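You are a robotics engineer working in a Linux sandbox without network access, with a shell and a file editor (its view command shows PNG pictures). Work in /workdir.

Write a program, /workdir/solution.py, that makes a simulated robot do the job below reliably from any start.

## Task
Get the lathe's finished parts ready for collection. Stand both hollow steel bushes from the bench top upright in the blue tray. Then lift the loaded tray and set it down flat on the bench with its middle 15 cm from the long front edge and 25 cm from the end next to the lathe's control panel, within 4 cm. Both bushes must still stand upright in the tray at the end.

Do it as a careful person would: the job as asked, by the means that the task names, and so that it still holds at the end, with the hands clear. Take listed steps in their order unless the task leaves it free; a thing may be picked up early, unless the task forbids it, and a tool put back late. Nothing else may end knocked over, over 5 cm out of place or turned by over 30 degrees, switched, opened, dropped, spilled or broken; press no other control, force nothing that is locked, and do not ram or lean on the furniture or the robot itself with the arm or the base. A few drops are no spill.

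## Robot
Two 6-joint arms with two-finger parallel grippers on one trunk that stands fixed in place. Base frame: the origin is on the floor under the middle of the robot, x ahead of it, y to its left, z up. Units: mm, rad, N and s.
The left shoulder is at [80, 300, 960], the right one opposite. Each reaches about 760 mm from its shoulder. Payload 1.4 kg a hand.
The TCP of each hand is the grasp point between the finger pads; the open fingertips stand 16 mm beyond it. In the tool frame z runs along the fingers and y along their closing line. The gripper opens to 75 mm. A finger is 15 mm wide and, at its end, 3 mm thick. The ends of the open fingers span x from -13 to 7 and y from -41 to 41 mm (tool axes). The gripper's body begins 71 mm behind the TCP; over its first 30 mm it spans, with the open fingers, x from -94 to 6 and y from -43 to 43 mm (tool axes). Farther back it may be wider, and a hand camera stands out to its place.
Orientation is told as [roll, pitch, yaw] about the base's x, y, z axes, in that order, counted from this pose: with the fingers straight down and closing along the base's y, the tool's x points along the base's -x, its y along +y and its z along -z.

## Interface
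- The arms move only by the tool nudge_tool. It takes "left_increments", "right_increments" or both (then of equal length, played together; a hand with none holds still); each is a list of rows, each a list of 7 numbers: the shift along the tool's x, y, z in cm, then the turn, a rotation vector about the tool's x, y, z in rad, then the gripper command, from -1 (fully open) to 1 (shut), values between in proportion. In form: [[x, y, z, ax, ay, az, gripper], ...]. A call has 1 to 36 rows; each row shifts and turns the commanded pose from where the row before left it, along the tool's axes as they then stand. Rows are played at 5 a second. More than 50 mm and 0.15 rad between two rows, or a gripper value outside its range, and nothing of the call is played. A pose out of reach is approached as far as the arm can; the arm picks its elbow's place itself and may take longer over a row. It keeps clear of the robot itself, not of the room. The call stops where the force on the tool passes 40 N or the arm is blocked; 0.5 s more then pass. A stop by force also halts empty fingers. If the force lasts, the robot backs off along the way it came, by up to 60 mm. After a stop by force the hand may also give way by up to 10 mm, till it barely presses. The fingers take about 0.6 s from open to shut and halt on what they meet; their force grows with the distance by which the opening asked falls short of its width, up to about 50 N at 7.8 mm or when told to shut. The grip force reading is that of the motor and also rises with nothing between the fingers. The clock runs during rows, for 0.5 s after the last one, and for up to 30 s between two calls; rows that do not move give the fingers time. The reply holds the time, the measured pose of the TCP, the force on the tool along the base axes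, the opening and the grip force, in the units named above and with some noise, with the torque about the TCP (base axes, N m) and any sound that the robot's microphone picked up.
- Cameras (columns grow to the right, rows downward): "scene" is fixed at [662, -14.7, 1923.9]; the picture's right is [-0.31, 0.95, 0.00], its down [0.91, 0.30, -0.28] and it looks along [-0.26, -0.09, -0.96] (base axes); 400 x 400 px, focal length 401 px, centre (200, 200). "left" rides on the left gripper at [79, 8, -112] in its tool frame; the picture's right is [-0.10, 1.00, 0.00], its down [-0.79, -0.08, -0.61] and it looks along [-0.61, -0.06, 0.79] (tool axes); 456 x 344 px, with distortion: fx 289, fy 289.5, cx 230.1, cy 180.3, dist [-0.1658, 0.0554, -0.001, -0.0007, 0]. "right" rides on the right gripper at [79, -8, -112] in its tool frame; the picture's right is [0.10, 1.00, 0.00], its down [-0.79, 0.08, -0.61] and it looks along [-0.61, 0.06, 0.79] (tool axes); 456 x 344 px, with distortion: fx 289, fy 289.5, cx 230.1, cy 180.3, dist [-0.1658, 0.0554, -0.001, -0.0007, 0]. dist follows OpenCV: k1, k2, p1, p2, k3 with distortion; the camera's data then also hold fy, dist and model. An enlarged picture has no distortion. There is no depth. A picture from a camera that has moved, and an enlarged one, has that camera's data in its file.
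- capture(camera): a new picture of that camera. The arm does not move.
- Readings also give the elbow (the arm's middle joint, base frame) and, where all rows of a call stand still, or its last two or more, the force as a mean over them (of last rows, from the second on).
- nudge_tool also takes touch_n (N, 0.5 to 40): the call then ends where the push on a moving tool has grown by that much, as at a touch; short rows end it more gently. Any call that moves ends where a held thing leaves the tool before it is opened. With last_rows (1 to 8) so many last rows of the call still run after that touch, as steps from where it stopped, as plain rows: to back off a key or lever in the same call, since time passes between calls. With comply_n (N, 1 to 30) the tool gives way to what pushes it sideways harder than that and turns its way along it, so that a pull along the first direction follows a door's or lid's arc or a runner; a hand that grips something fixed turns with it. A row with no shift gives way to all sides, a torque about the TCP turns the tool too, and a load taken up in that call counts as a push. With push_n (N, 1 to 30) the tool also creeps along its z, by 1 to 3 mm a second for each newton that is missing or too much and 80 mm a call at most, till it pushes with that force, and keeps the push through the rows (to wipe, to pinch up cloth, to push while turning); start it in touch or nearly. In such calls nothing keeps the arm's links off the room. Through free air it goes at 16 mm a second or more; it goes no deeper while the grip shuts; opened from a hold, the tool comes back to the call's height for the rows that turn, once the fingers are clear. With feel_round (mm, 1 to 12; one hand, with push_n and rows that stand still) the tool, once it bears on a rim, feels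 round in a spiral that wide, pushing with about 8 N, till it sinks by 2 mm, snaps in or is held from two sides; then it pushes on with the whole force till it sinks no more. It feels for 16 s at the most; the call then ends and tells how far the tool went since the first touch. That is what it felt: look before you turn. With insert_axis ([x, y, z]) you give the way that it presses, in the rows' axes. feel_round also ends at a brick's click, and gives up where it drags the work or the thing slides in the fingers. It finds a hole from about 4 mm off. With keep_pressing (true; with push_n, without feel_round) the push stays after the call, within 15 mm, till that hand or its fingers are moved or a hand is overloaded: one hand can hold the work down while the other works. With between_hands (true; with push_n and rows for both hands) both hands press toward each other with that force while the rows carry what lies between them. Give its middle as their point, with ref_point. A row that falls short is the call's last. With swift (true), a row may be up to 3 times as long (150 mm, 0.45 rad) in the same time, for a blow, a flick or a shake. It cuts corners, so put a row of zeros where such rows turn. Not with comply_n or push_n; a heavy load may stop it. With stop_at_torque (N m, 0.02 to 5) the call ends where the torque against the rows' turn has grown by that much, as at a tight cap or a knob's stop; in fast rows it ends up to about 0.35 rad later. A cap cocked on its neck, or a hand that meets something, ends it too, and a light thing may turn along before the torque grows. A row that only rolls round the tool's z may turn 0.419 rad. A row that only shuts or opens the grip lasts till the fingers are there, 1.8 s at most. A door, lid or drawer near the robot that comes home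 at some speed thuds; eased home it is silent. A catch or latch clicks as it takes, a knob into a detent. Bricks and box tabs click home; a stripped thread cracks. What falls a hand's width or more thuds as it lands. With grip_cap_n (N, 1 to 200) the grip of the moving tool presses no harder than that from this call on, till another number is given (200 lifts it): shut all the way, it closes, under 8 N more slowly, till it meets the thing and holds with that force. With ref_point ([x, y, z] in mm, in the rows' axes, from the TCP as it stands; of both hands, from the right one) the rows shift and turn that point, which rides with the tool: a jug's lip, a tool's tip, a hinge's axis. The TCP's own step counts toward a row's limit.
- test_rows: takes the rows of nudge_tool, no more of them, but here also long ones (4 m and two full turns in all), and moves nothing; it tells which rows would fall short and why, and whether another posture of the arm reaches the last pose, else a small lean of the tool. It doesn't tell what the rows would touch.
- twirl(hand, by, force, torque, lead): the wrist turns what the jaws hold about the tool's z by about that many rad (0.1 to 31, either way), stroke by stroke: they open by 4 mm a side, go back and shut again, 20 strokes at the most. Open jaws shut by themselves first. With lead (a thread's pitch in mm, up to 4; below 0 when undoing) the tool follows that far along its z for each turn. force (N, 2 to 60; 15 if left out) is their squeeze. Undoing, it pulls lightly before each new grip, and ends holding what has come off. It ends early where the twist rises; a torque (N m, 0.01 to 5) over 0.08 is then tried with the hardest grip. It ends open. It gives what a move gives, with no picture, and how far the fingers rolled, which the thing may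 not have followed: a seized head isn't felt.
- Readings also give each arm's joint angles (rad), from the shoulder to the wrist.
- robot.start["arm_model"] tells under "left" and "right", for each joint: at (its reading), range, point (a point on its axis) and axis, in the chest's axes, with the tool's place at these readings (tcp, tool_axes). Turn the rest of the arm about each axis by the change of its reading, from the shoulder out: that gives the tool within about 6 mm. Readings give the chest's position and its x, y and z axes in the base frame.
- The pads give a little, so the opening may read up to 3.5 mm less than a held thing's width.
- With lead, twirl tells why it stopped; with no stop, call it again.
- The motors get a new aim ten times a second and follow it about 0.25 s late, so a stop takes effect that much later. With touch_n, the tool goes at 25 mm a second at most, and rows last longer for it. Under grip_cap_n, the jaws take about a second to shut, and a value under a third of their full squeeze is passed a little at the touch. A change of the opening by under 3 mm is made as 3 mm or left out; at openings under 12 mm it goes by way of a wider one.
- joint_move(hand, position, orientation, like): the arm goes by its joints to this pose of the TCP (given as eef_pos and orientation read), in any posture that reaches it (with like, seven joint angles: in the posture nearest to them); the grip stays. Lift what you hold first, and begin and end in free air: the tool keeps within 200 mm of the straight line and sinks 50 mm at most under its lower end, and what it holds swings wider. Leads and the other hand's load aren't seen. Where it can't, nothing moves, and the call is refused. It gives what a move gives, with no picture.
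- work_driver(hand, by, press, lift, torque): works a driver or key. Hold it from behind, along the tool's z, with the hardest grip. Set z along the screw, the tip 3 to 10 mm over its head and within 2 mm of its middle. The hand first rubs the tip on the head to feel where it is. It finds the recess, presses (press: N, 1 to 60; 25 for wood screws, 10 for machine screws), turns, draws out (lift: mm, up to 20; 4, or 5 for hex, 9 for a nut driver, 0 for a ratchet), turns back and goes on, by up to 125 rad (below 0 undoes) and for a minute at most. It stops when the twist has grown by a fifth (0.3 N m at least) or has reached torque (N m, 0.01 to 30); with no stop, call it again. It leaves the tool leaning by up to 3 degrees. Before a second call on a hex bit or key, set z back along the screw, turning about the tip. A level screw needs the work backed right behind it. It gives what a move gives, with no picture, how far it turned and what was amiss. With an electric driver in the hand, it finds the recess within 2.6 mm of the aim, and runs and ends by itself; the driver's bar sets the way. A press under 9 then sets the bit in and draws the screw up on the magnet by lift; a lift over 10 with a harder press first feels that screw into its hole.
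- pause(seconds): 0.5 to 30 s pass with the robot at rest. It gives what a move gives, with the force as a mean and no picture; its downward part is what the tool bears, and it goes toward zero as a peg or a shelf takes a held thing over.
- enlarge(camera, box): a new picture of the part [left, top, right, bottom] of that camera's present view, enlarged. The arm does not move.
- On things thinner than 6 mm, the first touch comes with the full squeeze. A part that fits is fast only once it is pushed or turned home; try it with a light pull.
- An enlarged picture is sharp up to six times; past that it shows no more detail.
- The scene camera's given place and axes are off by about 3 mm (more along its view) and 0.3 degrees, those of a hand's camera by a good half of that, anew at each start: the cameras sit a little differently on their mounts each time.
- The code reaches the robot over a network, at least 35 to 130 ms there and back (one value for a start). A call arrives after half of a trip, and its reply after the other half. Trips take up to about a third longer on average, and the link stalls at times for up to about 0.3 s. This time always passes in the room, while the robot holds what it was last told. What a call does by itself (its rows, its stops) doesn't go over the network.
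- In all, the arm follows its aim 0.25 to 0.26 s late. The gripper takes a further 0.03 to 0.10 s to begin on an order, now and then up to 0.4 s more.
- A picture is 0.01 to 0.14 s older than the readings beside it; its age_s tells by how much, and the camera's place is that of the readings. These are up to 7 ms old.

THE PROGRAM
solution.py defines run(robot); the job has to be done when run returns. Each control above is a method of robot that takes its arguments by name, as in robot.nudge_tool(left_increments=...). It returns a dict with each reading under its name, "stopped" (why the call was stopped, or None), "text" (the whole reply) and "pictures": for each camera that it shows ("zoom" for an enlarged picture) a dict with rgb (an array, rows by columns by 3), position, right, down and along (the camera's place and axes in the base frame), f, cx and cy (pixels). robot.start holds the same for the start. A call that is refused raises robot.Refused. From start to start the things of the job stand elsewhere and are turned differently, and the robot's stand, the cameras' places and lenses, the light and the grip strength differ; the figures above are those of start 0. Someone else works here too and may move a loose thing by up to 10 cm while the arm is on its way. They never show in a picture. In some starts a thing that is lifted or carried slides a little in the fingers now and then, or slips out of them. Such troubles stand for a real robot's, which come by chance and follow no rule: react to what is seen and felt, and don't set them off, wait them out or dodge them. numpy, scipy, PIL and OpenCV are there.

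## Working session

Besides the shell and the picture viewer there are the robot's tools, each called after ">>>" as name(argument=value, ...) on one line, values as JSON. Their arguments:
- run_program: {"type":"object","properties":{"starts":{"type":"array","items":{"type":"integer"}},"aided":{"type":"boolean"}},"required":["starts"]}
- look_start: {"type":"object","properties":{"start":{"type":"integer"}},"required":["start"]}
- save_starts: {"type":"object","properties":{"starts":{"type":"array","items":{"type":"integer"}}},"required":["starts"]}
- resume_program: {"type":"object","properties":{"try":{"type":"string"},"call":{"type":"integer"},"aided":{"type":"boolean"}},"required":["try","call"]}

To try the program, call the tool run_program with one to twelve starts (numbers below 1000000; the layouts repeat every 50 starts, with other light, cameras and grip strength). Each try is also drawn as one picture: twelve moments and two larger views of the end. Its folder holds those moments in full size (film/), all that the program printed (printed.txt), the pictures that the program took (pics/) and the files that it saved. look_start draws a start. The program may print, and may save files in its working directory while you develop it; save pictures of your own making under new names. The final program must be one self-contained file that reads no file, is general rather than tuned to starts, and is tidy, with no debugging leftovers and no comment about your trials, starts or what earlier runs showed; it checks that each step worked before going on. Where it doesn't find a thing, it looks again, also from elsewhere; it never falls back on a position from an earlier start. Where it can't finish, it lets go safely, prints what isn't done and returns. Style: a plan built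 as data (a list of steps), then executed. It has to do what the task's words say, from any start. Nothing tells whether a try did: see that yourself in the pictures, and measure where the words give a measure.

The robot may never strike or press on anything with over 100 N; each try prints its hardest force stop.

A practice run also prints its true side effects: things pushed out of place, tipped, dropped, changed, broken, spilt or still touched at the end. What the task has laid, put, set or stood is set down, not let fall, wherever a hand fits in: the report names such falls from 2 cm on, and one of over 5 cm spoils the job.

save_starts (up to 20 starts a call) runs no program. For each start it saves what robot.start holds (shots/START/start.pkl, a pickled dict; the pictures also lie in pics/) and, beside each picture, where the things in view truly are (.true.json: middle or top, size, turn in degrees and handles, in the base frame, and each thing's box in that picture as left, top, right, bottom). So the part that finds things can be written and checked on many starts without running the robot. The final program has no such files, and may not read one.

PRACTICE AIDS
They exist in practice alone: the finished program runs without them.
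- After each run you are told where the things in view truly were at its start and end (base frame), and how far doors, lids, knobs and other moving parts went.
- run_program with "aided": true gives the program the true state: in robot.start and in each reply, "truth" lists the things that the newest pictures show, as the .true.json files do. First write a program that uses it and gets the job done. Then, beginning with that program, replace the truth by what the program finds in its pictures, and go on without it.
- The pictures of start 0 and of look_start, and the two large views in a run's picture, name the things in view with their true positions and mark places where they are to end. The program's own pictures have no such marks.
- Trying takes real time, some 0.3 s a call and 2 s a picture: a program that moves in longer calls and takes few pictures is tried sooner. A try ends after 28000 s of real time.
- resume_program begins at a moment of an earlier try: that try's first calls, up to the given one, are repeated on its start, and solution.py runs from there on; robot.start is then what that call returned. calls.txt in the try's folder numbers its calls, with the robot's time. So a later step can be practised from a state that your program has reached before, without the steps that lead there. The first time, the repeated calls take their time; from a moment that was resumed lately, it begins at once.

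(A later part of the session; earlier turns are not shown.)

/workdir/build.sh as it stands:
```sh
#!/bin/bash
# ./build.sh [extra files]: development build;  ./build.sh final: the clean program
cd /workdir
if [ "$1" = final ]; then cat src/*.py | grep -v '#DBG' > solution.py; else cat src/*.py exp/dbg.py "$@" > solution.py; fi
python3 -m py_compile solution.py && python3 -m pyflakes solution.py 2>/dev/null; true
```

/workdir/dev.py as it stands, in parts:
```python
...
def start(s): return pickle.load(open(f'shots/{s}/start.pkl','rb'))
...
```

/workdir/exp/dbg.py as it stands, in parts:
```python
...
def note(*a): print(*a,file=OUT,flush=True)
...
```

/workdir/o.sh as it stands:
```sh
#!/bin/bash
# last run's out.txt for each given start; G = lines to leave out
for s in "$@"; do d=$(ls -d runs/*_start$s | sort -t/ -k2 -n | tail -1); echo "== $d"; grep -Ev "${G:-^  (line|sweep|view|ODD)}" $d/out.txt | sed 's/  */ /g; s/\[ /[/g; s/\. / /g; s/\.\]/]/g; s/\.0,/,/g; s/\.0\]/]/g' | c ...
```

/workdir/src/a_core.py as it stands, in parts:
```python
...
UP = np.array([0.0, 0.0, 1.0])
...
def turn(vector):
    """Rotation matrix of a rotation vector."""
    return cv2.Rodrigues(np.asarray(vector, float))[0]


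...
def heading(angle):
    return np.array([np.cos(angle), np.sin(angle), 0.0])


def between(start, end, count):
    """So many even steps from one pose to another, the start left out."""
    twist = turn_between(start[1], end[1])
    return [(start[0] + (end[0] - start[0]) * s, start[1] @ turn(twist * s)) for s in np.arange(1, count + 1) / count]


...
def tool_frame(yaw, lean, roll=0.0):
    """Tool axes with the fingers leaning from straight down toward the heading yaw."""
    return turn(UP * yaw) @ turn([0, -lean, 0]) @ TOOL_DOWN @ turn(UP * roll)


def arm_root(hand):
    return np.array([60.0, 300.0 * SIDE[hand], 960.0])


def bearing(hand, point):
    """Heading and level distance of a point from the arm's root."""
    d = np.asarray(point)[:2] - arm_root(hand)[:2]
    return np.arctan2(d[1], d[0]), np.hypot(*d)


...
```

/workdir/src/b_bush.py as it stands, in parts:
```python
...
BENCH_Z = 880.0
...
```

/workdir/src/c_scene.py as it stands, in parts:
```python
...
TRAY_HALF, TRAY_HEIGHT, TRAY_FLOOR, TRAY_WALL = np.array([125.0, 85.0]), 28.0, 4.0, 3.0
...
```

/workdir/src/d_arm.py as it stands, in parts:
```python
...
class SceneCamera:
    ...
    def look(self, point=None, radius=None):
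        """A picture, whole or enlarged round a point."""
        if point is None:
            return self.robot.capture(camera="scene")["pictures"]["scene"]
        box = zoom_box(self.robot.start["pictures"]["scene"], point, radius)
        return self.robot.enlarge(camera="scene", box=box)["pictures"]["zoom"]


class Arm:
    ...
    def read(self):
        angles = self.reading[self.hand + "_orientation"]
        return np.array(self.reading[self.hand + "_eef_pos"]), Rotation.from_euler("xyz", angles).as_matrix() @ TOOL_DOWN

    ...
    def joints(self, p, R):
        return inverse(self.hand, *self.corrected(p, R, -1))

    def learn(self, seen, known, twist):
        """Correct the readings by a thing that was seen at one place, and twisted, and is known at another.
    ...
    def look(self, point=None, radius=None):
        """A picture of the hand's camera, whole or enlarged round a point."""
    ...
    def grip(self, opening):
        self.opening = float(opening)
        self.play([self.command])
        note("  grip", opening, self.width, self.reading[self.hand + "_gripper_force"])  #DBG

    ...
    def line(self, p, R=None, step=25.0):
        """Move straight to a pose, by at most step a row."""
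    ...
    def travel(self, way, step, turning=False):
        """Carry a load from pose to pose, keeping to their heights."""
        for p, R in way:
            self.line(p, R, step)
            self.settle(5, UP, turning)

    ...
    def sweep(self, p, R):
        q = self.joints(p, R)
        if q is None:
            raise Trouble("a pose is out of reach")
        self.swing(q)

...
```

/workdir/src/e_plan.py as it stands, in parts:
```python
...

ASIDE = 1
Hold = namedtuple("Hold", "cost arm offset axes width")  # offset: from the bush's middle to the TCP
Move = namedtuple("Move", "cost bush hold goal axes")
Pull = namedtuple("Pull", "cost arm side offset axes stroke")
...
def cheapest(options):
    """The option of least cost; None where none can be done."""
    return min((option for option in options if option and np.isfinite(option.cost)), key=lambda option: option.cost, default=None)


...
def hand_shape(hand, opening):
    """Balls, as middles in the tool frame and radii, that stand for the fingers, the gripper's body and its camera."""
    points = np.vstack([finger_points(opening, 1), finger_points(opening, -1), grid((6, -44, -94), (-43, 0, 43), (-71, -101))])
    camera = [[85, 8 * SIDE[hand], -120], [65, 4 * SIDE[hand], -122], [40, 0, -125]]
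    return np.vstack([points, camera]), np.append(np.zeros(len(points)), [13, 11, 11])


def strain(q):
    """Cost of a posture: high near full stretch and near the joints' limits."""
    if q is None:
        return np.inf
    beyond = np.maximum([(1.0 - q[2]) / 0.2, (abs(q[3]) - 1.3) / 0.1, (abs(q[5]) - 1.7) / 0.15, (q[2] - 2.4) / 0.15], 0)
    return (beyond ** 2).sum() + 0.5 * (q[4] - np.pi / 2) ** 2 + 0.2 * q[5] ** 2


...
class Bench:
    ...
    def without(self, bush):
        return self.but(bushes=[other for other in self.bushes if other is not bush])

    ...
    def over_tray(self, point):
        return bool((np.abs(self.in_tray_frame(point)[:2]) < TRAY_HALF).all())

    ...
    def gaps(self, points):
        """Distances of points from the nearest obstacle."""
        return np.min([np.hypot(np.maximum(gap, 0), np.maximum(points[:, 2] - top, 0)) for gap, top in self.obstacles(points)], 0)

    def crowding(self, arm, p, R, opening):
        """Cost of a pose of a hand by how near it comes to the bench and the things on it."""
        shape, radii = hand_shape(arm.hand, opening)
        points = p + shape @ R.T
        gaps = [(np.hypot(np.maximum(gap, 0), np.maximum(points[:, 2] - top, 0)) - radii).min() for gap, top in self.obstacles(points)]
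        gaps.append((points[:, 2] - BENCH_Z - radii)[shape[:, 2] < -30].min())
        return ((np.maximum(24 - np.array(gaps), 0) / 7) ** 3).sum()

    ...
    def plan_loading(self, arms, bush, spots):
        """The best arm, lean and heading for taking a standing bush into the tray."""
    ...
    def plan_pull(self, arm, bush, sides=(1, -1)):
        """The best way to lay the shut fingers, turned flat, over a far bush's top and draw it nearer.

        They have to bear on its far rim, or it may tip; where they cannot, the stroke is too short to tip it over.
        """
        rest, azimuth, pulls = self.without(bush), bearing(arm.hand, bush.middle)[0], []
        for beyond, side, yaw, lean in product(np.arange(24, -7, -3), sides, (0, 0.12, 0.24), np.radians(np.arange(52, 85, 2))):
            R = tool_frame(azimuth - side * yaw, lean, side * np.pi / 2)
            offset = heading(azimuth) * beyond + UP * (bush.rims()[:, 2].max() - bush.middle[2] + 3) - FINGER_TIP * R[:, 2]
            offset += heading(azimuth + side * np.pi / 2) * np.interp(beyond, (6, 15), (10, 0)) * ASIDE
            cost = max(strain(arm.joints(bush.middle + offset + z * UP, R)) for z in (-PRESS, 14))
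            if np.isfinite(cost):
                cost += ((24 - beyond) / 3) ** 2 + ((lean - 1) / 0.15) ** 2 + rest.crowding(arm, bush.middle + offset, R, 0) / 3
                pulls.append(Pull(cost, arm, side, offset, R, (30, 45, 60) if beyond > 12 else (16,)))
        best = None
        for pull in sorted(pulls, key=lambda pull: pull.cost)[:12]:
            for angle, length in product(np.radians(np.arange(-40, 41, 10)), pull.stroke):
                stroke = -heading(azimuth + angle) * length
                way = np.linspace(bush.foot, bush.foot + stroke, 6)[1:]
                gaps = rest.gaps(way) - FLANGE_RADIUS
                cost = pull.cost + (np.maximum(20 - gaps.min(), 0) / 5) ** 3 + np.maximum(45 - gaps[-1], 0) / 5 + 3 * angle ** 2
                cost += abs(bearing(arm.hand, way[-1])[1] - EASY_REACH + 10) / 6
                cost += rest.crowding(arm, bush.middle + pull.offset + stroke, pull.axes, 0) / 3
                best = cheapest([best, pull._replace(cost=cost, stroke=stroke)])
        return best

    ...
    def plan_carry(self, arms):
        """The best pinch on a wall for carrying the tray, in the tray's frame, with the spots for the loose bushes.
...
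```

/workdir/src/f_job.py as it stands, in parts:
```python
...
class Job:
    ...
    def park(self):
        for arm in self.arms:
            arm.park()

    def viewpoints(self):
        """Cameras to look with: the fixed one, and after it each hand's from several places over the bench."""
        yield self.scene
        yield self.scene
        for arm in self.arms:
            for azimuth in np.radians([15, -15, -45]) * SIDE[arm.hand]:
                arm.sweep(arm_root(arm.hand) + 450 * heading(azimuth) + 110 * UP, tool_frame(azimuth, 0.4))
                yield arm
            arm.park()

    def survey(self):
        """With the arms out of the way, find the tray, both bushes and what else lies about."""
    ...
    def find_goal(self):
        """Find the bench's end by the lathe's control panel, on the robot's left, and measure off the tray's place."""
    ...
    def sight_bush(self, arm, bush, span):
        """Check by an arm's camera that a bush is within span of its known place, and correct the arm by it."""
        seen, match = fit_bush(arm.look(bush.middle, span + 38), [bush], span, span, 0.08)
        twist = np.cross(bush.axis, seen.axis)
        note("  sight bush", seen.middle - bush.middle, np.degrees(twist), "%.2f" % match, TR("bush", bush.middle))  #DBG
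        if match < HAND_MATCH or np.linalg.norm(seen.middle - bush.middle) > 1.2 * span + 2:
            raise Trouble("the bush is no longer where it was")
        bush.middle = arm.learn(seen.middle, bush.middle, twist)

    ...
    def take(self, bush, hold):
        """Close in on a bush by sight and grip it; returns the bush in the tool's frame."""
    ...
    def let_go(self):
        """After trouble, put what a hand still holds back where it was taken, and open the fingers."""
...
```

View /workdir/v.png

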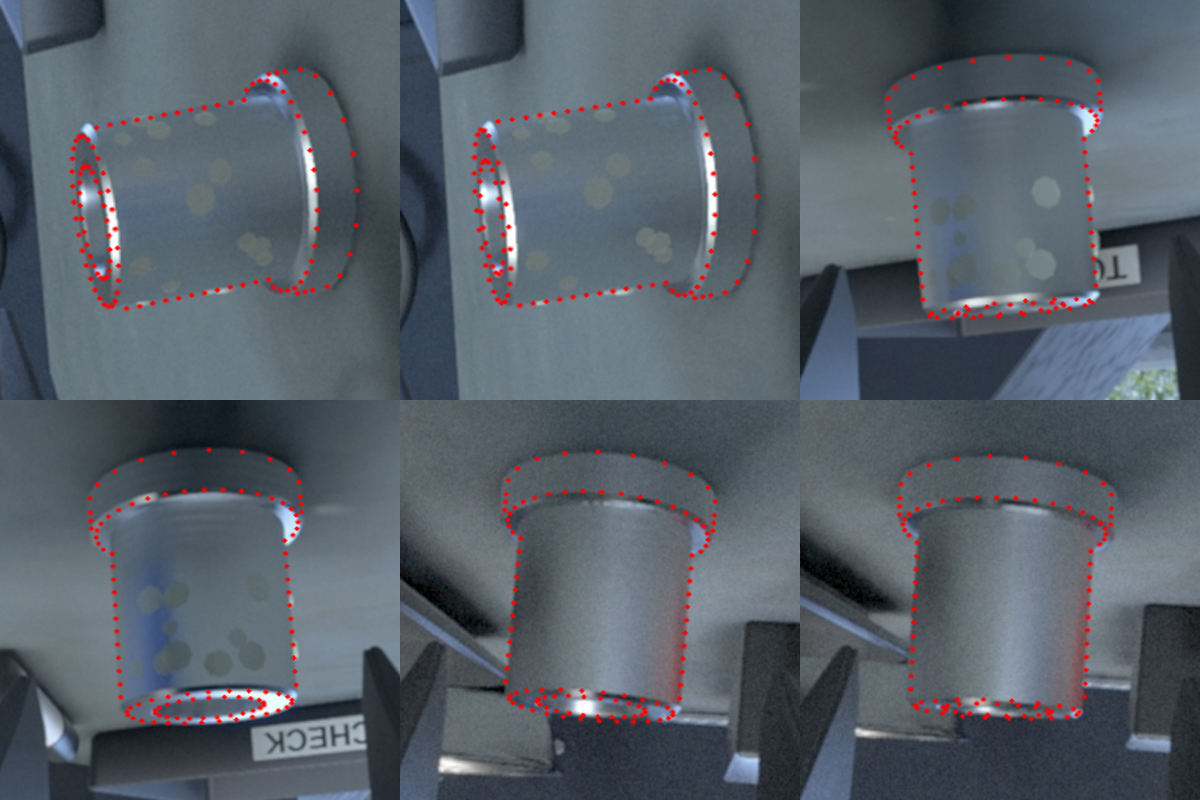

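```bash
cd /workdir && python3 - <<'E'
s=open('src/e_plan.py').read()
s=s.replace('np.interp(beyond, (6, 15), (10, 0)) * ASIDE','np.interp(beyond, (15, 24), (9, 3)) * bush.upright').replace('ASIDE = 1\n','')
s=s.replace('''                pulls.append(Pull(cost, arm, side, offset, R, (30, 45, 60) if beyond > 12 else (16,)))
''','''                longest = 60 if (beyond > 20 and lean < 1.28) or not bush.upright else np.interp(beyond, (10, 24), (16, 36))
                pulls.append(Pull(cost, arm, side, offset, R, longest))
''')
s=s.replace('product(np.radians(np.arange(-40, 41, 10)), pull.stroke)','product(np.radians(np.arange(-40, 41, 10)), pull.stroke * np.array([0.5, 0.75, 1]))')
s=s.replace('''        They have to bear on its far rim, or it may tip; where they cannot, the stroke is too short to tip it over.
''','''        They should hook over its far rim. Where they fall short of that they bear on the wall beside the bore,
        and the stroke is too short to tip it over.
''')
open('src/e_plan.py','w').write(s)
s=open('src/f_job.py').read()
s=s.replace('arm.learn(seen.middle, bush.middle, twist)','arm.learn(seen.middle, bush.middle, 0.4 * twist)')
open('src/f_job.py','w').write(s)
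E
G='^  (view|tray|way|front|end|goal)|^ODD' ./o.sh 43 | tail -32 | cut -c1-150
```

```text
 SHOT tip [775.8 179.2 915.3] miss [-4.7 -0.6 -5.5] q [0.17, 1.15, 0, 1.21, -0.65, 1.81, 1.61] T=[783, 172, 905] y-132.0 t68 z[873, 938]
 line left [755.3 177.4 972.3] miss [1.4 -0.9 26.1] [0 -1 -0.1] trim [-0.4 2.5 -12.1] [0 0 0] q3 1.23
 sweep left [764.2 177.7 988.2] miss [-0 1.5 10.5] q [0.2 1 1.2 -0.5 1.8 1.6]
 sweep left [174.1 544.7 1020 ] miss [-2.2 -6.2 0.4] q [-1.1 -0.1 1.8 1.2 1.6 -0 ]
 bush [559.2 -221.2 900 ] 0.83 T=[558, -225, 900] y107.0 t0 z[880, 920]
 bush [792.8 -364.6 900 ] 0.26 T=[558, -225, 900] y107.0 t0 z[880, 920]
 bush [290.9 13.8 900 ] 0.19 T=[558, -225, 900] y107.0 t0 z[880, 920]
 bush [767.1 204.4 900 ] 0.20 T=[757, 171, 898] y-84.0 t96 z[871, 925]
 bush [423.9 44.9 900 ] 0.11 T=[558, -225, 900] y107.0 t0 z[880, 920]
 lying 86 [762.6 196.9 897.5] 0.33 T=[757, 171, 898] y-84.0 t96 z[871, 925]
 bush [792.5 -364.5 900 ] 0.26 T=[558, -225, 900] y107.0 t0 z[880, 920]
 bush [765.8 203.9 900 ] 0.20 T=[757, 171, 898] y-84.0 t96 z[871, 925]
 bush [291.1 12.8 900 ] 0.18 T=[558, -225, 900] y107.0 t0 z[880, 920]
 bush [425.1 45.8 900 ] 0.11 T=[558, -225, 900] y107.0 t0 z[880, 920]
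 bush [914 -413.2 900 ] 0.08 T=[558, -225, 900] y107.0 t0 z[880, 920]
 lying 86 [762.6 196.9 897.5] 0.33 T=[757, 171, 898] y-84.0 t96 z[871, 925]
TROUBLE a pose is out of reach
 bush [559.2 -221.2 900 ] 0.83 T=[558, -225, 900] y107.0 t0 z[880, 920]
 bush [792.6 -364.2 900 ] 0.26 T=[558, -225, 900] y107.0 t0 z[880, 920]
 bush [288 17.9 900 ] 0.19 T=[558, -225, 900] y107.0 t0 z[880, 920]
 bush [766.9 204 900 ] 0.18 T=[757, 171, 898] y-84.0 t96 z[871, 925]
 bush [422.2 46.5 900 ] 0.12 T=[558, -225, 900] y107.0 t0 z[880, 920]
 lying 168 [760.1 179.1 897.5] 0.39 T=[757, 171, 898] y-84.0 t96 z[871, 925]
 bush [792.6 -364.4 900 ] 0.26 T=[558, -225, 900] y107.0 t0 z[880, 920]
 bush [767.2 204.2 900 ] 0.19 T=[757, 171, 898] y-84.0 t96 z[871, 925]
 bush [290.9 13.1 900 ] 0.19 T=[558, -225, 900] y107.0 t0 z[880, 920]
 bush [424 45 900] 0.10 T=[558, -225, 900] y107.0 t0 z[880, 920]
 bush [914.8 -413.5 900 ] 0.07 T=[558, -225, 900] y107.0 t0 z[880, 920]
 lying 87 [762.8 197.2 897.5] 0.33 T=[757, 171, 898] y-84.0 t96 z[871, 925]
TROUBLE a pose is out of reach
FINAL tray [586 -5.4 880 ] goal [631 254.7 880 ] [(array([559.2, -221.2, 900 ]), np.True_)] t 117.1 9.0
FINAL true miss [-46 -260] goal error [1 4.7]
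```

```bash
cd /workdir && python3 - <<'E'
s=open('src/f_job.py').read()
s=s.replace("arm.sweep(arm_root(arm.hand) + 450 * heading(azimuth) + 110 * UP, tool_frame(azimuth, 0.4))","arm.sweep(arm_root(arm.hand) + 450 * heading(azimuth) + 90 * UP, tool_frame(azimuth, 0.55))")
open('src/f_job.py','w').write(s)
E
cat > exp/topple.py <<'E'
def topple(job,rng,count,in_tray):
    job.survey(); bench=job.bench; job.find_goal(); job.park()
    for k in range(count):
        carry=bench.plan_carry(job.arms)
        move=cheapest(bench.plan_loading(job.arms,b,carry.spots) for b in bench.bushes if b.upright and not bench.over_tray(b.middle))
        if not move or move.cost>14: break
        arm=move.hold.arm
        try:
            held=job.take(move.bush,move.hold)
            for _ in range(3000):
                inside=rng.random()<in_tray
                g=bench.tray+bench.tray_axes@np.append(rng.uniform(-1,1,2)*(TRAY_HALF-35),0) if inside else move.bush.foot+(bench.tray-move.bush.foot)*rng.random()+np.append(rng.normal(0,30,2),0)
                if bench.without(move.bush).gaps(g[None])[0]<35 or (g-bench.front)@bench.back<70 or bench.over_tray(g)!=inside: continue
                R=tool_frame(bearing(arm.hand,g)[0],np.arccos(-move.hold.axes[2,2])); R2=turn(heading(rng.uniform(0,7))*1.0)@R
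                sh,ra=hand_shape(arm.hand,54.)
                p=g+UP*max(55,40-((sh@R2.T)[:,2]-ra).min())
                if p[2]<BENCH_Z+85 and max(strain(arm.joints(*x)) for x in between((p,R),(p,R2),4))<8: break
            arm.travel([(np.append(arm.aim[0][:2],BENCH_Z+80),arm.aim[1]),(np.append(p[:2],BENCH_Z+80),R)],25)
            arm.line(p,R2,step=25); arm.taken_at=None; arm.grip(60); arm.line(p+40*UP-30*R2[:,2])
        except Trouble as t: note('harness trouble',t); job.let_go()
        bench.bushes.remove(move.bush); job.park()
    job.scene.robot.pause(seconds=3)
def seed(job): return int(abs(job.scene.robot.start['pictures']['scene']['position'][0])*1000)
E
cat > exp/lydata.py <<'E'
ROUNDS=-1
def HARNESS(job):
    rng=np.random.default_rng(seed(job)); topple(job,rng,2,0.5); bench=job.bench
    D=dict(first=job.first_view,wide=job.scene.look(),truth=LAST['truth'],zoom=[],hand=[],tray=(bench.tray,bench.tray_axes))
    T=[a for a in D['truth'] if 'bush' in a['name'] and 'centre' in a]
    for a in T:
        note('TRUE',a)
        if a['tilt']>45:
            c=np.array(a['centre'],float); D['zoom'].append((a,job.scene.look(c+np.append(rng.uniform(-6,6,2),0),70)))
            arm=min(job.arms,key=lambda m:bearing(m.hand,c)[1]); az=bearing(arm.hand,c)[0]; n=0
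            for _ in range(300):
                R=tool_frame(az+rng.uniform(-1.6,1.6),rng.uniform(-0.5,0.8)); p=c+25*UP-rng.uniform(30,60)*R[:,2]
                if strain(arm.joints(p,R))<4 and bench.crowding(arm,p,R,50.)<1:
                    arm.opening=50.; arm.sweep(p+30*UP,R); arm.line(p); D['hand'].append((a,arm.look(c,60))); arm.line(p+30*UP); n+=1
                    if n==2: break
            arm.park()
    pickle.dump(D,open('ly.pkl','wb'))
E
./build.sh exp/topple.py exp/lydata.py
```

```text
(no output)
```

>>> run_program(starts=[0,2,7,11,17,28,36,49], aided=true)

```text
start 0: the program crashed; ended at 72 s after 51 calls; force stops 0; side effects: wet bush tipped; wet bush was dropped, not set down; turned bush was let fall 3 cm into its place; coolant-wet bush was let fall 7 cm into its place; picture: runs/019_start0/film.png
truly, at the start (base frame, mm): turned bush middle [530.0, -372.0, 900.0], turned -49.0 degrees; finished parts tray top [404.0, -123.0, 882.0], turned -98.0 degrees; coolant-wet bush middle [621.0, 84.0, 900.0], turned 34.0 degrees; finished parts tray middle [404.0, -123.0, 894.0], turned -98.0 degrees; inspection bench top [690.0, -410.0, 880.0], turned -90.0 degrees; parts scale tare button middle [644.0, -545.0, 899.0], slid to -0.0 (shut 0.0, open 2.0); hex key set middle [601.0, -260.0, 894.0], turned -75.0 degrees; parts scale middle [730.0, -490.0, 889.0], turned -90.0 degrees
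truly, at the end (base frame, mm): coolant-wet bush middle [623.0, -8.0, 898.0], turned 107.0 degrees; finished parts tray middle [404.0, -123.0, 894.0], turned -98.0 degrees; inspection bench top [690.0, -410.0, 880.0], turned -90.0 degrees; marker pen middle [601.0, -130.0, 889.0], turned -20.0 degrees; hex key set middle [601.0, -260.0, 894.0], turned -75.0 degrees; inspection tray middle [910.0, -30.0, 894.0], turned -90.0 degrees; comparator plunger middle [843.0, -270.0, 1023.0], slid to -0.0 (shut 0.0, open 7.0); length comparator middle [870.0, -270.0, 985.0], turned -90.0 degrees
truly, parts that move: parts scale tare button slides from 0 (shut) to 2 (open) mm: -0 at the start, -0 to -0 on the way, -0 at the end; comparator plunger slides from 0 (shut) to 7 (open) mm: -0 at the start, -0 to -0 on the way, -0 at the end
Traceback (most recent call last):
  File "solution.py", line 1327, in run
    HARNESS(job)  #DBG
    ~~~~~~~^^^^^
  File "solution.py", line 1429, in HARNESS
    arm.opening=50.; arm.sweep(p+30*UP,R); arm.line(p); D['hand'].append((a,arm.look(c,60))); arm.line(p+30*UP); n+=1
                     ~~~~~~~~~^^^^^^^^^^^
  File "solution.py", line 649, in sweep
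    raise Trouble("a pose is out of reach")
<run_path>.Trouble: a pose is out of reach

start 2: the program crashed; ended at 30 s after 25 calls; force stops 0; side effects: bush tipped; turned bush was let fall 4 cm into its place; picture: runs/019_start2/film.png
truly, at the start (base frame, mm): turned bush middle [492.0, -312.0, 900.0], turned -7.0 degrees; finished parts tray top [421.0, -26.0, 882.0], turned -91.0 degrees; coolant-wet bush middle [608.0, 119.0, 900.0], turned -121.0 degrees; finished parts tray middle [421.0, -26.0, 894.0], turned -91.0 degrees; inspection bench top [690.0, -360.0, 880.0], turned -90.0 degrees; hex key set middle [660.0, -150.0, 894.0], turned -75.0 degrees; parts scale tare button middle [644.0, -495.0, 899.0], slid to -0.0 (shut 0.0, open 2.0); parts scale middle [730.0, -440.0, 889.0], turned -90.0 degrees
truly, at the end (base frame, mm): turned bush middle [366.0, -61.0, 902.0], turned -100.0 degrees; finished parts tray top [420.0, -26.0, 882.0], turned -91.0 degrees; coolant-wet bush middle [608.0, 119.0, 900.0], turned -121.0 degrees; finished parts tray middle [420.0, -26.0, 894.0], turned -91.0 degrees; inspection bench top [690.0, -360.0, 880.0], turned -90.0 degrees; marker pen middle [660.0, -20.0, 889.0], turned -20.0 degrees; hex key set middle [660.0, -150.0, 894.0], turned -75.0 degrees; comparator plunger middle [843.0, -220.0, 1023.0], slid to -0.0 (shut 0.0, open 7.0)
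truly, parts that move: parts scale tare button slides from 0 (shut) to 2 (open) mm: -0 at the start, -0 to -0 on the way, -0 at the end; comparator plunger slides from 0 (shut) to 7 (open) mm: -0 at the start, -0 to -0 on the way, -0 at the end
Traceback (most recent call last):
  File "solution.py", line 1411, in topple
    arm.line(p,R2,step=25); arm.taken_at=None; arm.grip(60); arm.line(p+40*UP-30*R2[:,2])
                                                             ~~~~~~~~^^^^^^^^^^^^^^^^^^^^
  File "solution.py", line 605, in line
    end = self.trimmed(p, R)
  File "solution.py", line 591, in trimmed
    raise Trouble("a pose is out of reach")
<run_path>.Trouble: a pose is out of reach

During handling of the above exception, another exception occurred:

Traceback (most recent call last):
  File "solution.py", line 1327, in run
    HARNESS(job)  #DBG
    ~~~~~~~^^^^^
  File "solution.py", line 1418, in HARNESS
    rng=np.random.default_rng(seed(job)); topple(job,rng,2,0.5); bench=job.bench
                                          ~~~~~~^^^^^^^^^^^^^^^
  File "solution.py", line 1412, in topple
    except Trouble as t: note('harness trouble',t); job.let_go()
                                                    ~~~~~~~~~~^^
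  File "solution.py", line 1318, in let_go
    arm.grip(max(arm.opening, arm.width + 20, WALL_OPENING))
    ~~~~~~~~^^^^^^^^^^^^^^^^^^^^^^^^^^^^^^^^^^^^^^^^^^^^^^^^
  File "solution.py", line 579, in grip
    self.play([self.command])
    ~~~~~~~~~^^^^^^^^^^^^^^^^
  File "solution.py", line 571, in play
    self.reading = self.robot.nudge_tool(**{self.hand + "_increments": rows})
                   ~~~~~~~~~~~~~~~~~~~~~^^^^^^^^^^^^^^^^^^^^^^^^^^^^^^^^^^^^^
  File "solution.py", line 1368, in f
    r=getattr(s.r,n)(**k)
Refused: -1.1413333333333333 is not a number from -1 to 1

start 7: the program ran to its end; ended at 71 s after 49 calls; force stops 0; side effects: wet bush was dropped, not set down; turned bush was let fall 4 cm into its place; coolant-wet bush was let fall 6 cm into its place; picture: runs/019_start7/film.png
truly, at the start (base frame, mm): turned bush middle [500.0, -298.0, 900.0], turned 59.0 degrees; finished parts tray top [475.0, -60.0, 882.0], turned -90.0 degrees; coolant-wet bush middle [655.0, 206.0, 900.0], turned -60.0 degrees; finished parts tray middle [475.0, -60.0, 894.0], turned -90.0 degrees; inspection bench top [740.0, -360.0, 880.0], turned -90.0 degrees; hex key set middle [645.0, -210.0, 894.0], turned -75.0 degrees; marker pen middle [645.0, -80.0, 889.0], turned -20.0 degrees; parts scale tare button middle [694.0, -495.0, 899.0], slid to -0.0 (shut 0.0, open 2.0)
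truly, at the end (base frame, mm): turned bush middle [527.0, -28.0, 904.0], turned 77.0 degrees; finished parts tray top [476.0, -60.0, 882.0], turned -90.0 degrees; coolant-wet bush middle [534.0, 107.0, 900.0], turned -102.0 degrees; finished parts tray middle [476.0, -60.0, 894.0], turned -90.0 degrees; inspection bench top [740.0, -360.0, 880.0], turned -90.0 degrees
truly, parts that move: parts scale tare button slides from 0 (shut) to 2 (open) mm: -0 at the start, -0 to -0 on the way, -0 at the end; comparator plunger slides from 0 (shut) to 7 (open) mm: -0 at the start, -0 to -0 on the way, -0 at the end
Not done: find the tray's place on the bench; stand the first bush in the tray; stand the second bush in the tray; lift the loaded tray to its place

start 11: the program ran to its end; ended at 52 s after 35 calls; force stops 0; side effects: turned bush was let fall 4 cm into its place; picture: runs/019_start11/film.png
truly, at the start (base frame, mm): turned bush middle [446.0, -363.0, 900.0], turned -30.0 degrees; finished parts tray top [370.0, -74.0, 882.0], turned 100.0 degrees; coolant-wet bush middle [535.0, 127.0, 900.0], turned -142.0 degrees; finished parts tray middle [370.0, -74.0, 894.0], turned 100.0 degrees; inspection bench top [640.0, -360.0, 880.0], turned -90.0 degrees; batch card middle [600.0, -620.0, 881.0], turned -86.0 degrees; hex key set middle [559.0, -210.0, 894.0], turned -75.0 degrees; parts scale middle [680.0, -440.0, 889.0], turned -90.0 degrees
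truly, at the end (base frame, mm): turned bush middle [389.0, -25.0, 904.0], turned 18.0 degrees; finished parts tray top [370.0, -74.0, 882.0], turned 100.0 degrees; coolant-wet bush middle [462.0, 162.0, 900.0], turned -139.0 degrees; finished parts tray middle [370.0, -74.0, 894.0], turned 100.0 degrees; inspection bench top [640.0, -360.0, 880.0], turned -90.0 degrees; steel blank middle [382.0, -880.0, 914.0], turned -90.0 degrees; steel blank middle [458.0, -880.0, 914.0], turned -90.0 degrees
truly, parts that move: comparator plunger slides from 0 (shut) to 7 (open) mm: -0 at the start, -0 to -0 on the way, -0 at the end; parts scale tare button slides from 0 (shut) to 2 (open) mm: -0 at the start, -0 to -0 on the way, -0 at the end
Not done: find the tray's place on the bench; stand the first bush in the tray; stand the second bush in the tray; lift the loaded tray to its place

start 17: the program ran to its end; ended at 53 s after 36 calls; force stops 0; side effects: none; picture: runs/019_start17/film.png
truly, at the start (base frame, mm): turned bush middle [475.0, -295.0, 900.0], turned -158.0 degrees; finished parts tray top [403.0, -110.0, 882.0], turned -90.0 degrees; coolant-wet bush middle [544.0, 68.0, 900.0], turned 74.0 degrees; finished parts tray middle [403.0, -110.0, 894.0], turned -90.0 degrees; inspection bench top [690.0, -410.0, 880.0], turned -90.0 degrees; hex key set middle [573.0, -260.0, 894.0], turned -75.0 degrees; marker pen middle [573.0, -130.0, 889.0], turned -20.0 degrees; parts scale tare button middle [644.0, -545.0, 899.0], slid to -0.0 (shut 0.0, open 2.0)
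truly, at the end (base frame, mm): turned bush middle [544.0, -344.0, 900.0], turned -160.0 degrees; finished parts tray top [403.0, -110.0, 882.0], turned -90.0 degrees; coolant-wet bush middle [545.0, 66.0, 900.0], turned 74.0 degrees; finished parts tray middle [403.0, -110.0, 894.0], turned -90.0 degrees; inspection bench top [690.0, -410.0, 880.0], turned -90.0 degrees
truly, parts that move: parts scale tare button slides from 0 (shut) to 2 (open) mm: -0 at the start, -0 to -0 on the way, -0 at the end; comparator plunger slides from 0 (shut) to 7 (open) mm: -0 at the start, -0 to -0 on the way, -0 at the end
Not done: find the tray's place on the bench; stand the first bush in the tray; stand the second bush in the tray; lift the loaded tray to its place

start 28: the program crashed; ended at 54 s after 43 calls; force stops 0; side effects: bush tipped; turned bush was let fall 4 cm into its place; coolant-wet bush was let fall 3 cm into its place; picture: runs/019_start28/film.png
truly, at the start (base frame, mm): turned bush middle [491.0, -368.0, 900.0], turned 152.0 degrees; finished parts tray top [422.0, -62.0, 882.0], turned 63.0 degrees; coolant-wet bush middle [581.0, 132.0, 900.0], turned -48.0 degrees; finished parts tray middle [422.0, -62.0, 894.0], turned 63.0 degrees; inspection bench top [640.0, -360.0, 880.0], turned -90.0 degrees; parts scale tare button middle [594.0, -495.0, 899.0], slid to -0.0 (shut 0.0, open 2.0); batch card middle [600.0, -620.0, 881.0], turned -86.0 degrees
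truly, at the end (base frame, mm): turned bush middle [448.0, -272.0, 898.0], turned 18.0 degrees; finished parts tray top [422.0, -62.0, 882.0], turned 63.0 degrees; coolant-wet bush middle [577.0, 127.0, 900.0], turned -57.0 degrees; finished parts tray middle [422.0, -62.0, 894.0], turned 63.0 degrees; inspection bench top [640.0, -360.0, 880.0], turned -90.0 degrees; parts scale middle [680.0, -440.0, 889.0], turned -90.0 degrees; hex key set middle [690.0, -210.0, 894.0], turned -75.0 degrees; marker pen middle [690.0, -80.0, 889.0], turned -20.0 degrees; comparator plunger middle [793.0, -220.0, 1023.0], slid to -0.0 (shut 0.0, open 7.0); batch card middle [600.0, -620.0, 881.0], turned -86.0 degrees; length comparator middle [820.0, -220.0, 985.0], turned -90.0 degrees; rubber stamp middle [740.0, -610.0, 919.0], turned -90.0 degrees; reject dish middle [900.0, -430.0, 901.0], turned -90.0 degrees
truly, parts that move: parts scale tare button slides from 0 (shut) to 2 (open) mm: -0 at the start, -0 to -0 on the way, -0 at the end; comparator plunger slides from 0 (shut) to 7 (open) mm: -0 at the start, -0 to -0 on the way, -0 at the end
Traceback (most recent call last):
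  File "solution.py", line 1411, in topple
    arm.line(p,R2,step=25); arm.taken_at=None; arm.grip(60); arm.line(p+40*UP-30*R2[:,2])
                                                             ~~~~~~~~^^^^^^^^^^^^^^^^^^^^
  File "solution.py", line 605, in line
    end = self.trimmed(p, R)
  File "solution.py", line 591, in trimmed
    raise Trouble("a pose is out of reach")
<run_path>.Trouble: a pose is out of reach

During handling of the above exception, another exception occurred:

Traceback (most recent call last):
  File "solution.py", line 1327, in run
    HARNESS(job)  #DBG
    ~~~~~~~^^^^^
  File "solution.py", line 1418, in HARNESS
    rng=np.random.default_rng(seed(job)); topple(job,rng,2,0.5); bench=job.bench
                                          ~~~~~~^^^^^^^^^^^^^^^
  File "solution.py", line 1412, in topple
    except Trouble as t: note('harness trouble',t); job.let_go()
                                                    ~~~~~~~~~~^^
  File "solution.py", line 1318, in let_go
    arm.grip(max(arm.opening, arm.width + 20, WALL_OPENING))
    ~~~~~~~~^^^^^^^^^^^^^^^^^^^^^^^^^^^^^^^^^^^^^^^^^^^^^^^^
  File "solution.py", line 579, in grip
    self.play([self.command])
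    ~~~~~~~~~^^^^^^^^^^^^^^^^
  File "solution.py", line 571, in play
    self.reading = self.robot.nudge_tool(**{self.hand + "_increments": rows})
                   ~~~~~~~~~~~~~~~~~~~~~^^^^^^^^^^^^^^^^^^^^^^^^^^^^^^^^^^^^^
  File "solution.py", line 1368, in f
    r=getattr(s.r,n)(**k)
Refused: -1.130666666666667 is not a number from -1 to 1

start 36: the program crashed; ended at 66 s after 49 calls; force stops 0; side effects: bush tipped; wet bush tipped; wet bush was dropped, not set down; turned bush was let fall 4 cm into its place; coolant-wet bush was let fall 7 cm into its place; picture: runs/019_start36/film.png
truly, at the start (base frame, mm): turned bush middle [463.0, -189.0, 900.0], turned -127.0 degrees; finished parts tray top [446.0, -2.0, 882.0], turned 92.0 degrees; coolant-wet bush middle [596.0, 184.0, 900.0], turned -62.0 degrees; finished parts tray middle [446.0, -2.0, 894.0], turned 92.0 degrees; inspection bench top [740.0, -310.0, 880.0], turned -90.0 degrees; hex key set middle [651.0, -160.0, 894.0], turned -75.0 degrees; parts scale tare button middle [694.0, -445.0, 899.0], slid to -0.0 (shut 0.0, open 2.0); marker pen middle [651.0, -30.0, 889.0], turned -20.0 degrees
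truly, at the end (base frame, mm): turned bush middle [390.0, 47.0, 902.0], turned -69.0 degrees; finished parts tray top [446.0, -2.0, 882.0], turned 92.0 degrees; coolant-wet bush middle [639.0, 131.0, 898.0], turned 67.0 degrees; finished parts tray middle [446.0, -2.0, 894.0], turned 92.0 degrees; inspection bench top [740.0, -310.0, 880.0], turned -90.0 degrees; steel blank middle [482.0, -830.0, 914.0], turned -90.0 degrees
truly, parts that move: parts scale tare button slides from 0 (shut) to 2 (open) mm: -0 at the start, -0 to -0 on the way, -0 at the end; comparator plunger slides from 0 (shut) to 7 (open) mm: -0 at the start, -0 to -0 on the way, -0 at the end
Traceback (most recent call last):
  File "solution.py", line 1327, in run
    HARNESS(job)  #DBG
    ~~~~~~~^^^^^
  File "solution.py", line 1429, in HARNESS
    arm.opening=50.; arm.sweep(p+30*UP,R); arm.line(p); D['hand'].append((a,arm.look(c,60))); arm.line(p+30*UP); n+=1
                     ~~~~~~~~~^^^^^^^^^^^
  File "solution.py", line 649, in sweep
    raise Trouble("a pose is out of reach")
<run_path>.Trouble: a pose is out of reach

start 49: the program crashed; ended at 70 s after 47 calls; force stops 0; side effects: bush tipped; wet bush was dropped, not set down; turned bush was let fall 4 cm into its place; coolant-wet bush was let fall 6 cm into its place; picture: runs/019_start49/film.png
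truly, at the start (base frame, mm): turned bush middle [390.0, -271.0, 900.0], turned 2.0 degrees; finished parts tray top [402.0, -34.0, 882.0], turned 88.0 degrees; coolant-wet bush middle [564.0, 89.0, 900.0], turned -75.0 degrees; finished parts tray middle [402.0, -34.0, 894.0], turned 88.0 degrees; inspection bench top [690.0, -310.0, 880.0], turned -90.0 degrees; marker pen middle [596.0, -30.0, 889.0], turned -20.0 degrees; hex key set middle [596.0, -160.0, 894.0], turned -75.0 degrees
truly, at the end (base frame, mm): turned bush middle [432.0, 30.0, 902.0], turned -42.0 degrees; finished parts tray top [402.0, -34.0, 882.0], turned 88.0 degrees; coolant-wet bush middle [406.0, -67.0, 904.0], turned -119.0 degrees; finished parts tray middle [402.0, -34.0, 894.0], turned 88.0 degrees; inspection bench top [690.0, -310.0, 880.0], turned -90.0 degrees; marker pen middle [596.0, -30.0, 889.0], turned -20.0 degrees; hex key set middle [596.0, -160.0, 894.0], turned -75.0 degrees; steel blank middle [432.0, -830.0, 914.0], turned -90.0 degrees
truly, parts that move: comparator plunger slides from 0 (shut) to 7 (open) mm: -0 at the start, -0 to -0 on the way, -0 at the end
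Traceback (most recent call last):
  File "solution.py", line 1327, in run
    HARNESS(job)  #DBG
    ~~~~~~~^^^^^
  File "solution.py", line 1429, in HARNESS
    arm.opening=50.; arm.sweep(p+30*UP,R); arm.line(p); D['hand'].append((a,arm.look(c,60))); arm.line(p+30*UP); n+=1
                     ~~~~~~~~~^^^^^^^^^^^
  File "solution.py", line 649, in sweep
    raise Trouble("a pose is out of reach")
<run_path>.Trouble: a pose is out of reach
```

```bash
cd /workdir && for s in 0 2 28 36 49; do echo $s $(ls runs/019_start$s/pics | grep png | tail -4 | tr '\n' ' ') $(tail -1 runs/019_start$s/calls.txt); grep TRUE runs/019_start$s/out.txt | cut -c1-200 | grep -v "'tilt': 0"; done; ls runs/018_start43/pics | grep png | tail -8 | tr '\n' ' '; cat runs/019_start0/pics/000_scene.json | cut -c1-600;  ls runs/019_start0/pics | tail -4
```

```text
0 040_zoom.png 055_scene.png 056_zoom.png 060_zoom.png 51 71.5 s nudge_tool
TRUE {'name': 'coolant-wet bush', 'centre': [623.0, -8.0, 898.0], 'size': [39.0, 39.0, 40.0], 'yaw': 107.0, 'tilt': 96, 'foot_top_z': [869.0, 928.0]}
2 010_zoom.png 013_zoom.png 015_zoom.png 018_zoom.png 24 29.8 s nudge_tool
28 021_zoom.png 032_zoom.png 035_zoom.png 039_zoom.png 42 54.2 s nudge_tool
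36 041_zoom.png 044_zoom.png 058_scene.png 059_zoom.png 49 65.9 s enlarge
TRUE {'name': 'turned bush', 'centre': [390.0, 47.0, 902.0], 'size': [39.0, 39.0, 40.0], 'yaw': -69.0, 'tilt': 96, 'foot_top_z': [877.0, 927.0]}
49 037_zoom.png 051_scene.png 052_zoom.png 056_zoom.png 47 70.1 s nudge_tool
TRUE {'name': 'turned bush', 'centre': [432.0, 30.0, 902.0], 'size': [39.0, 39.0, 40.0], 'yaw': -42.0, 'tilt': 96, 'foot_top_z': [875.0, 929.0]}
111_zoom.png 112_scene.png 113_zoom.png 114_zoom.png 115_zoom.png 116_zoom.png 117_zoom.png 118_zoom.png {"position": [662.0, -14.7, 1923.9], "right": [-0.3137, 0.9495, 0.0], "down": [0.9128, 0.3015, -0.2755], "along": [-0.2616, -0.0864, -0.9613], "f": 400.7, "cx": 200.0, "cy": 200.0, "age_s": 0.1}
056_zoom.json
056_zoom.png
060_zoom.json
060_zoom.png
```

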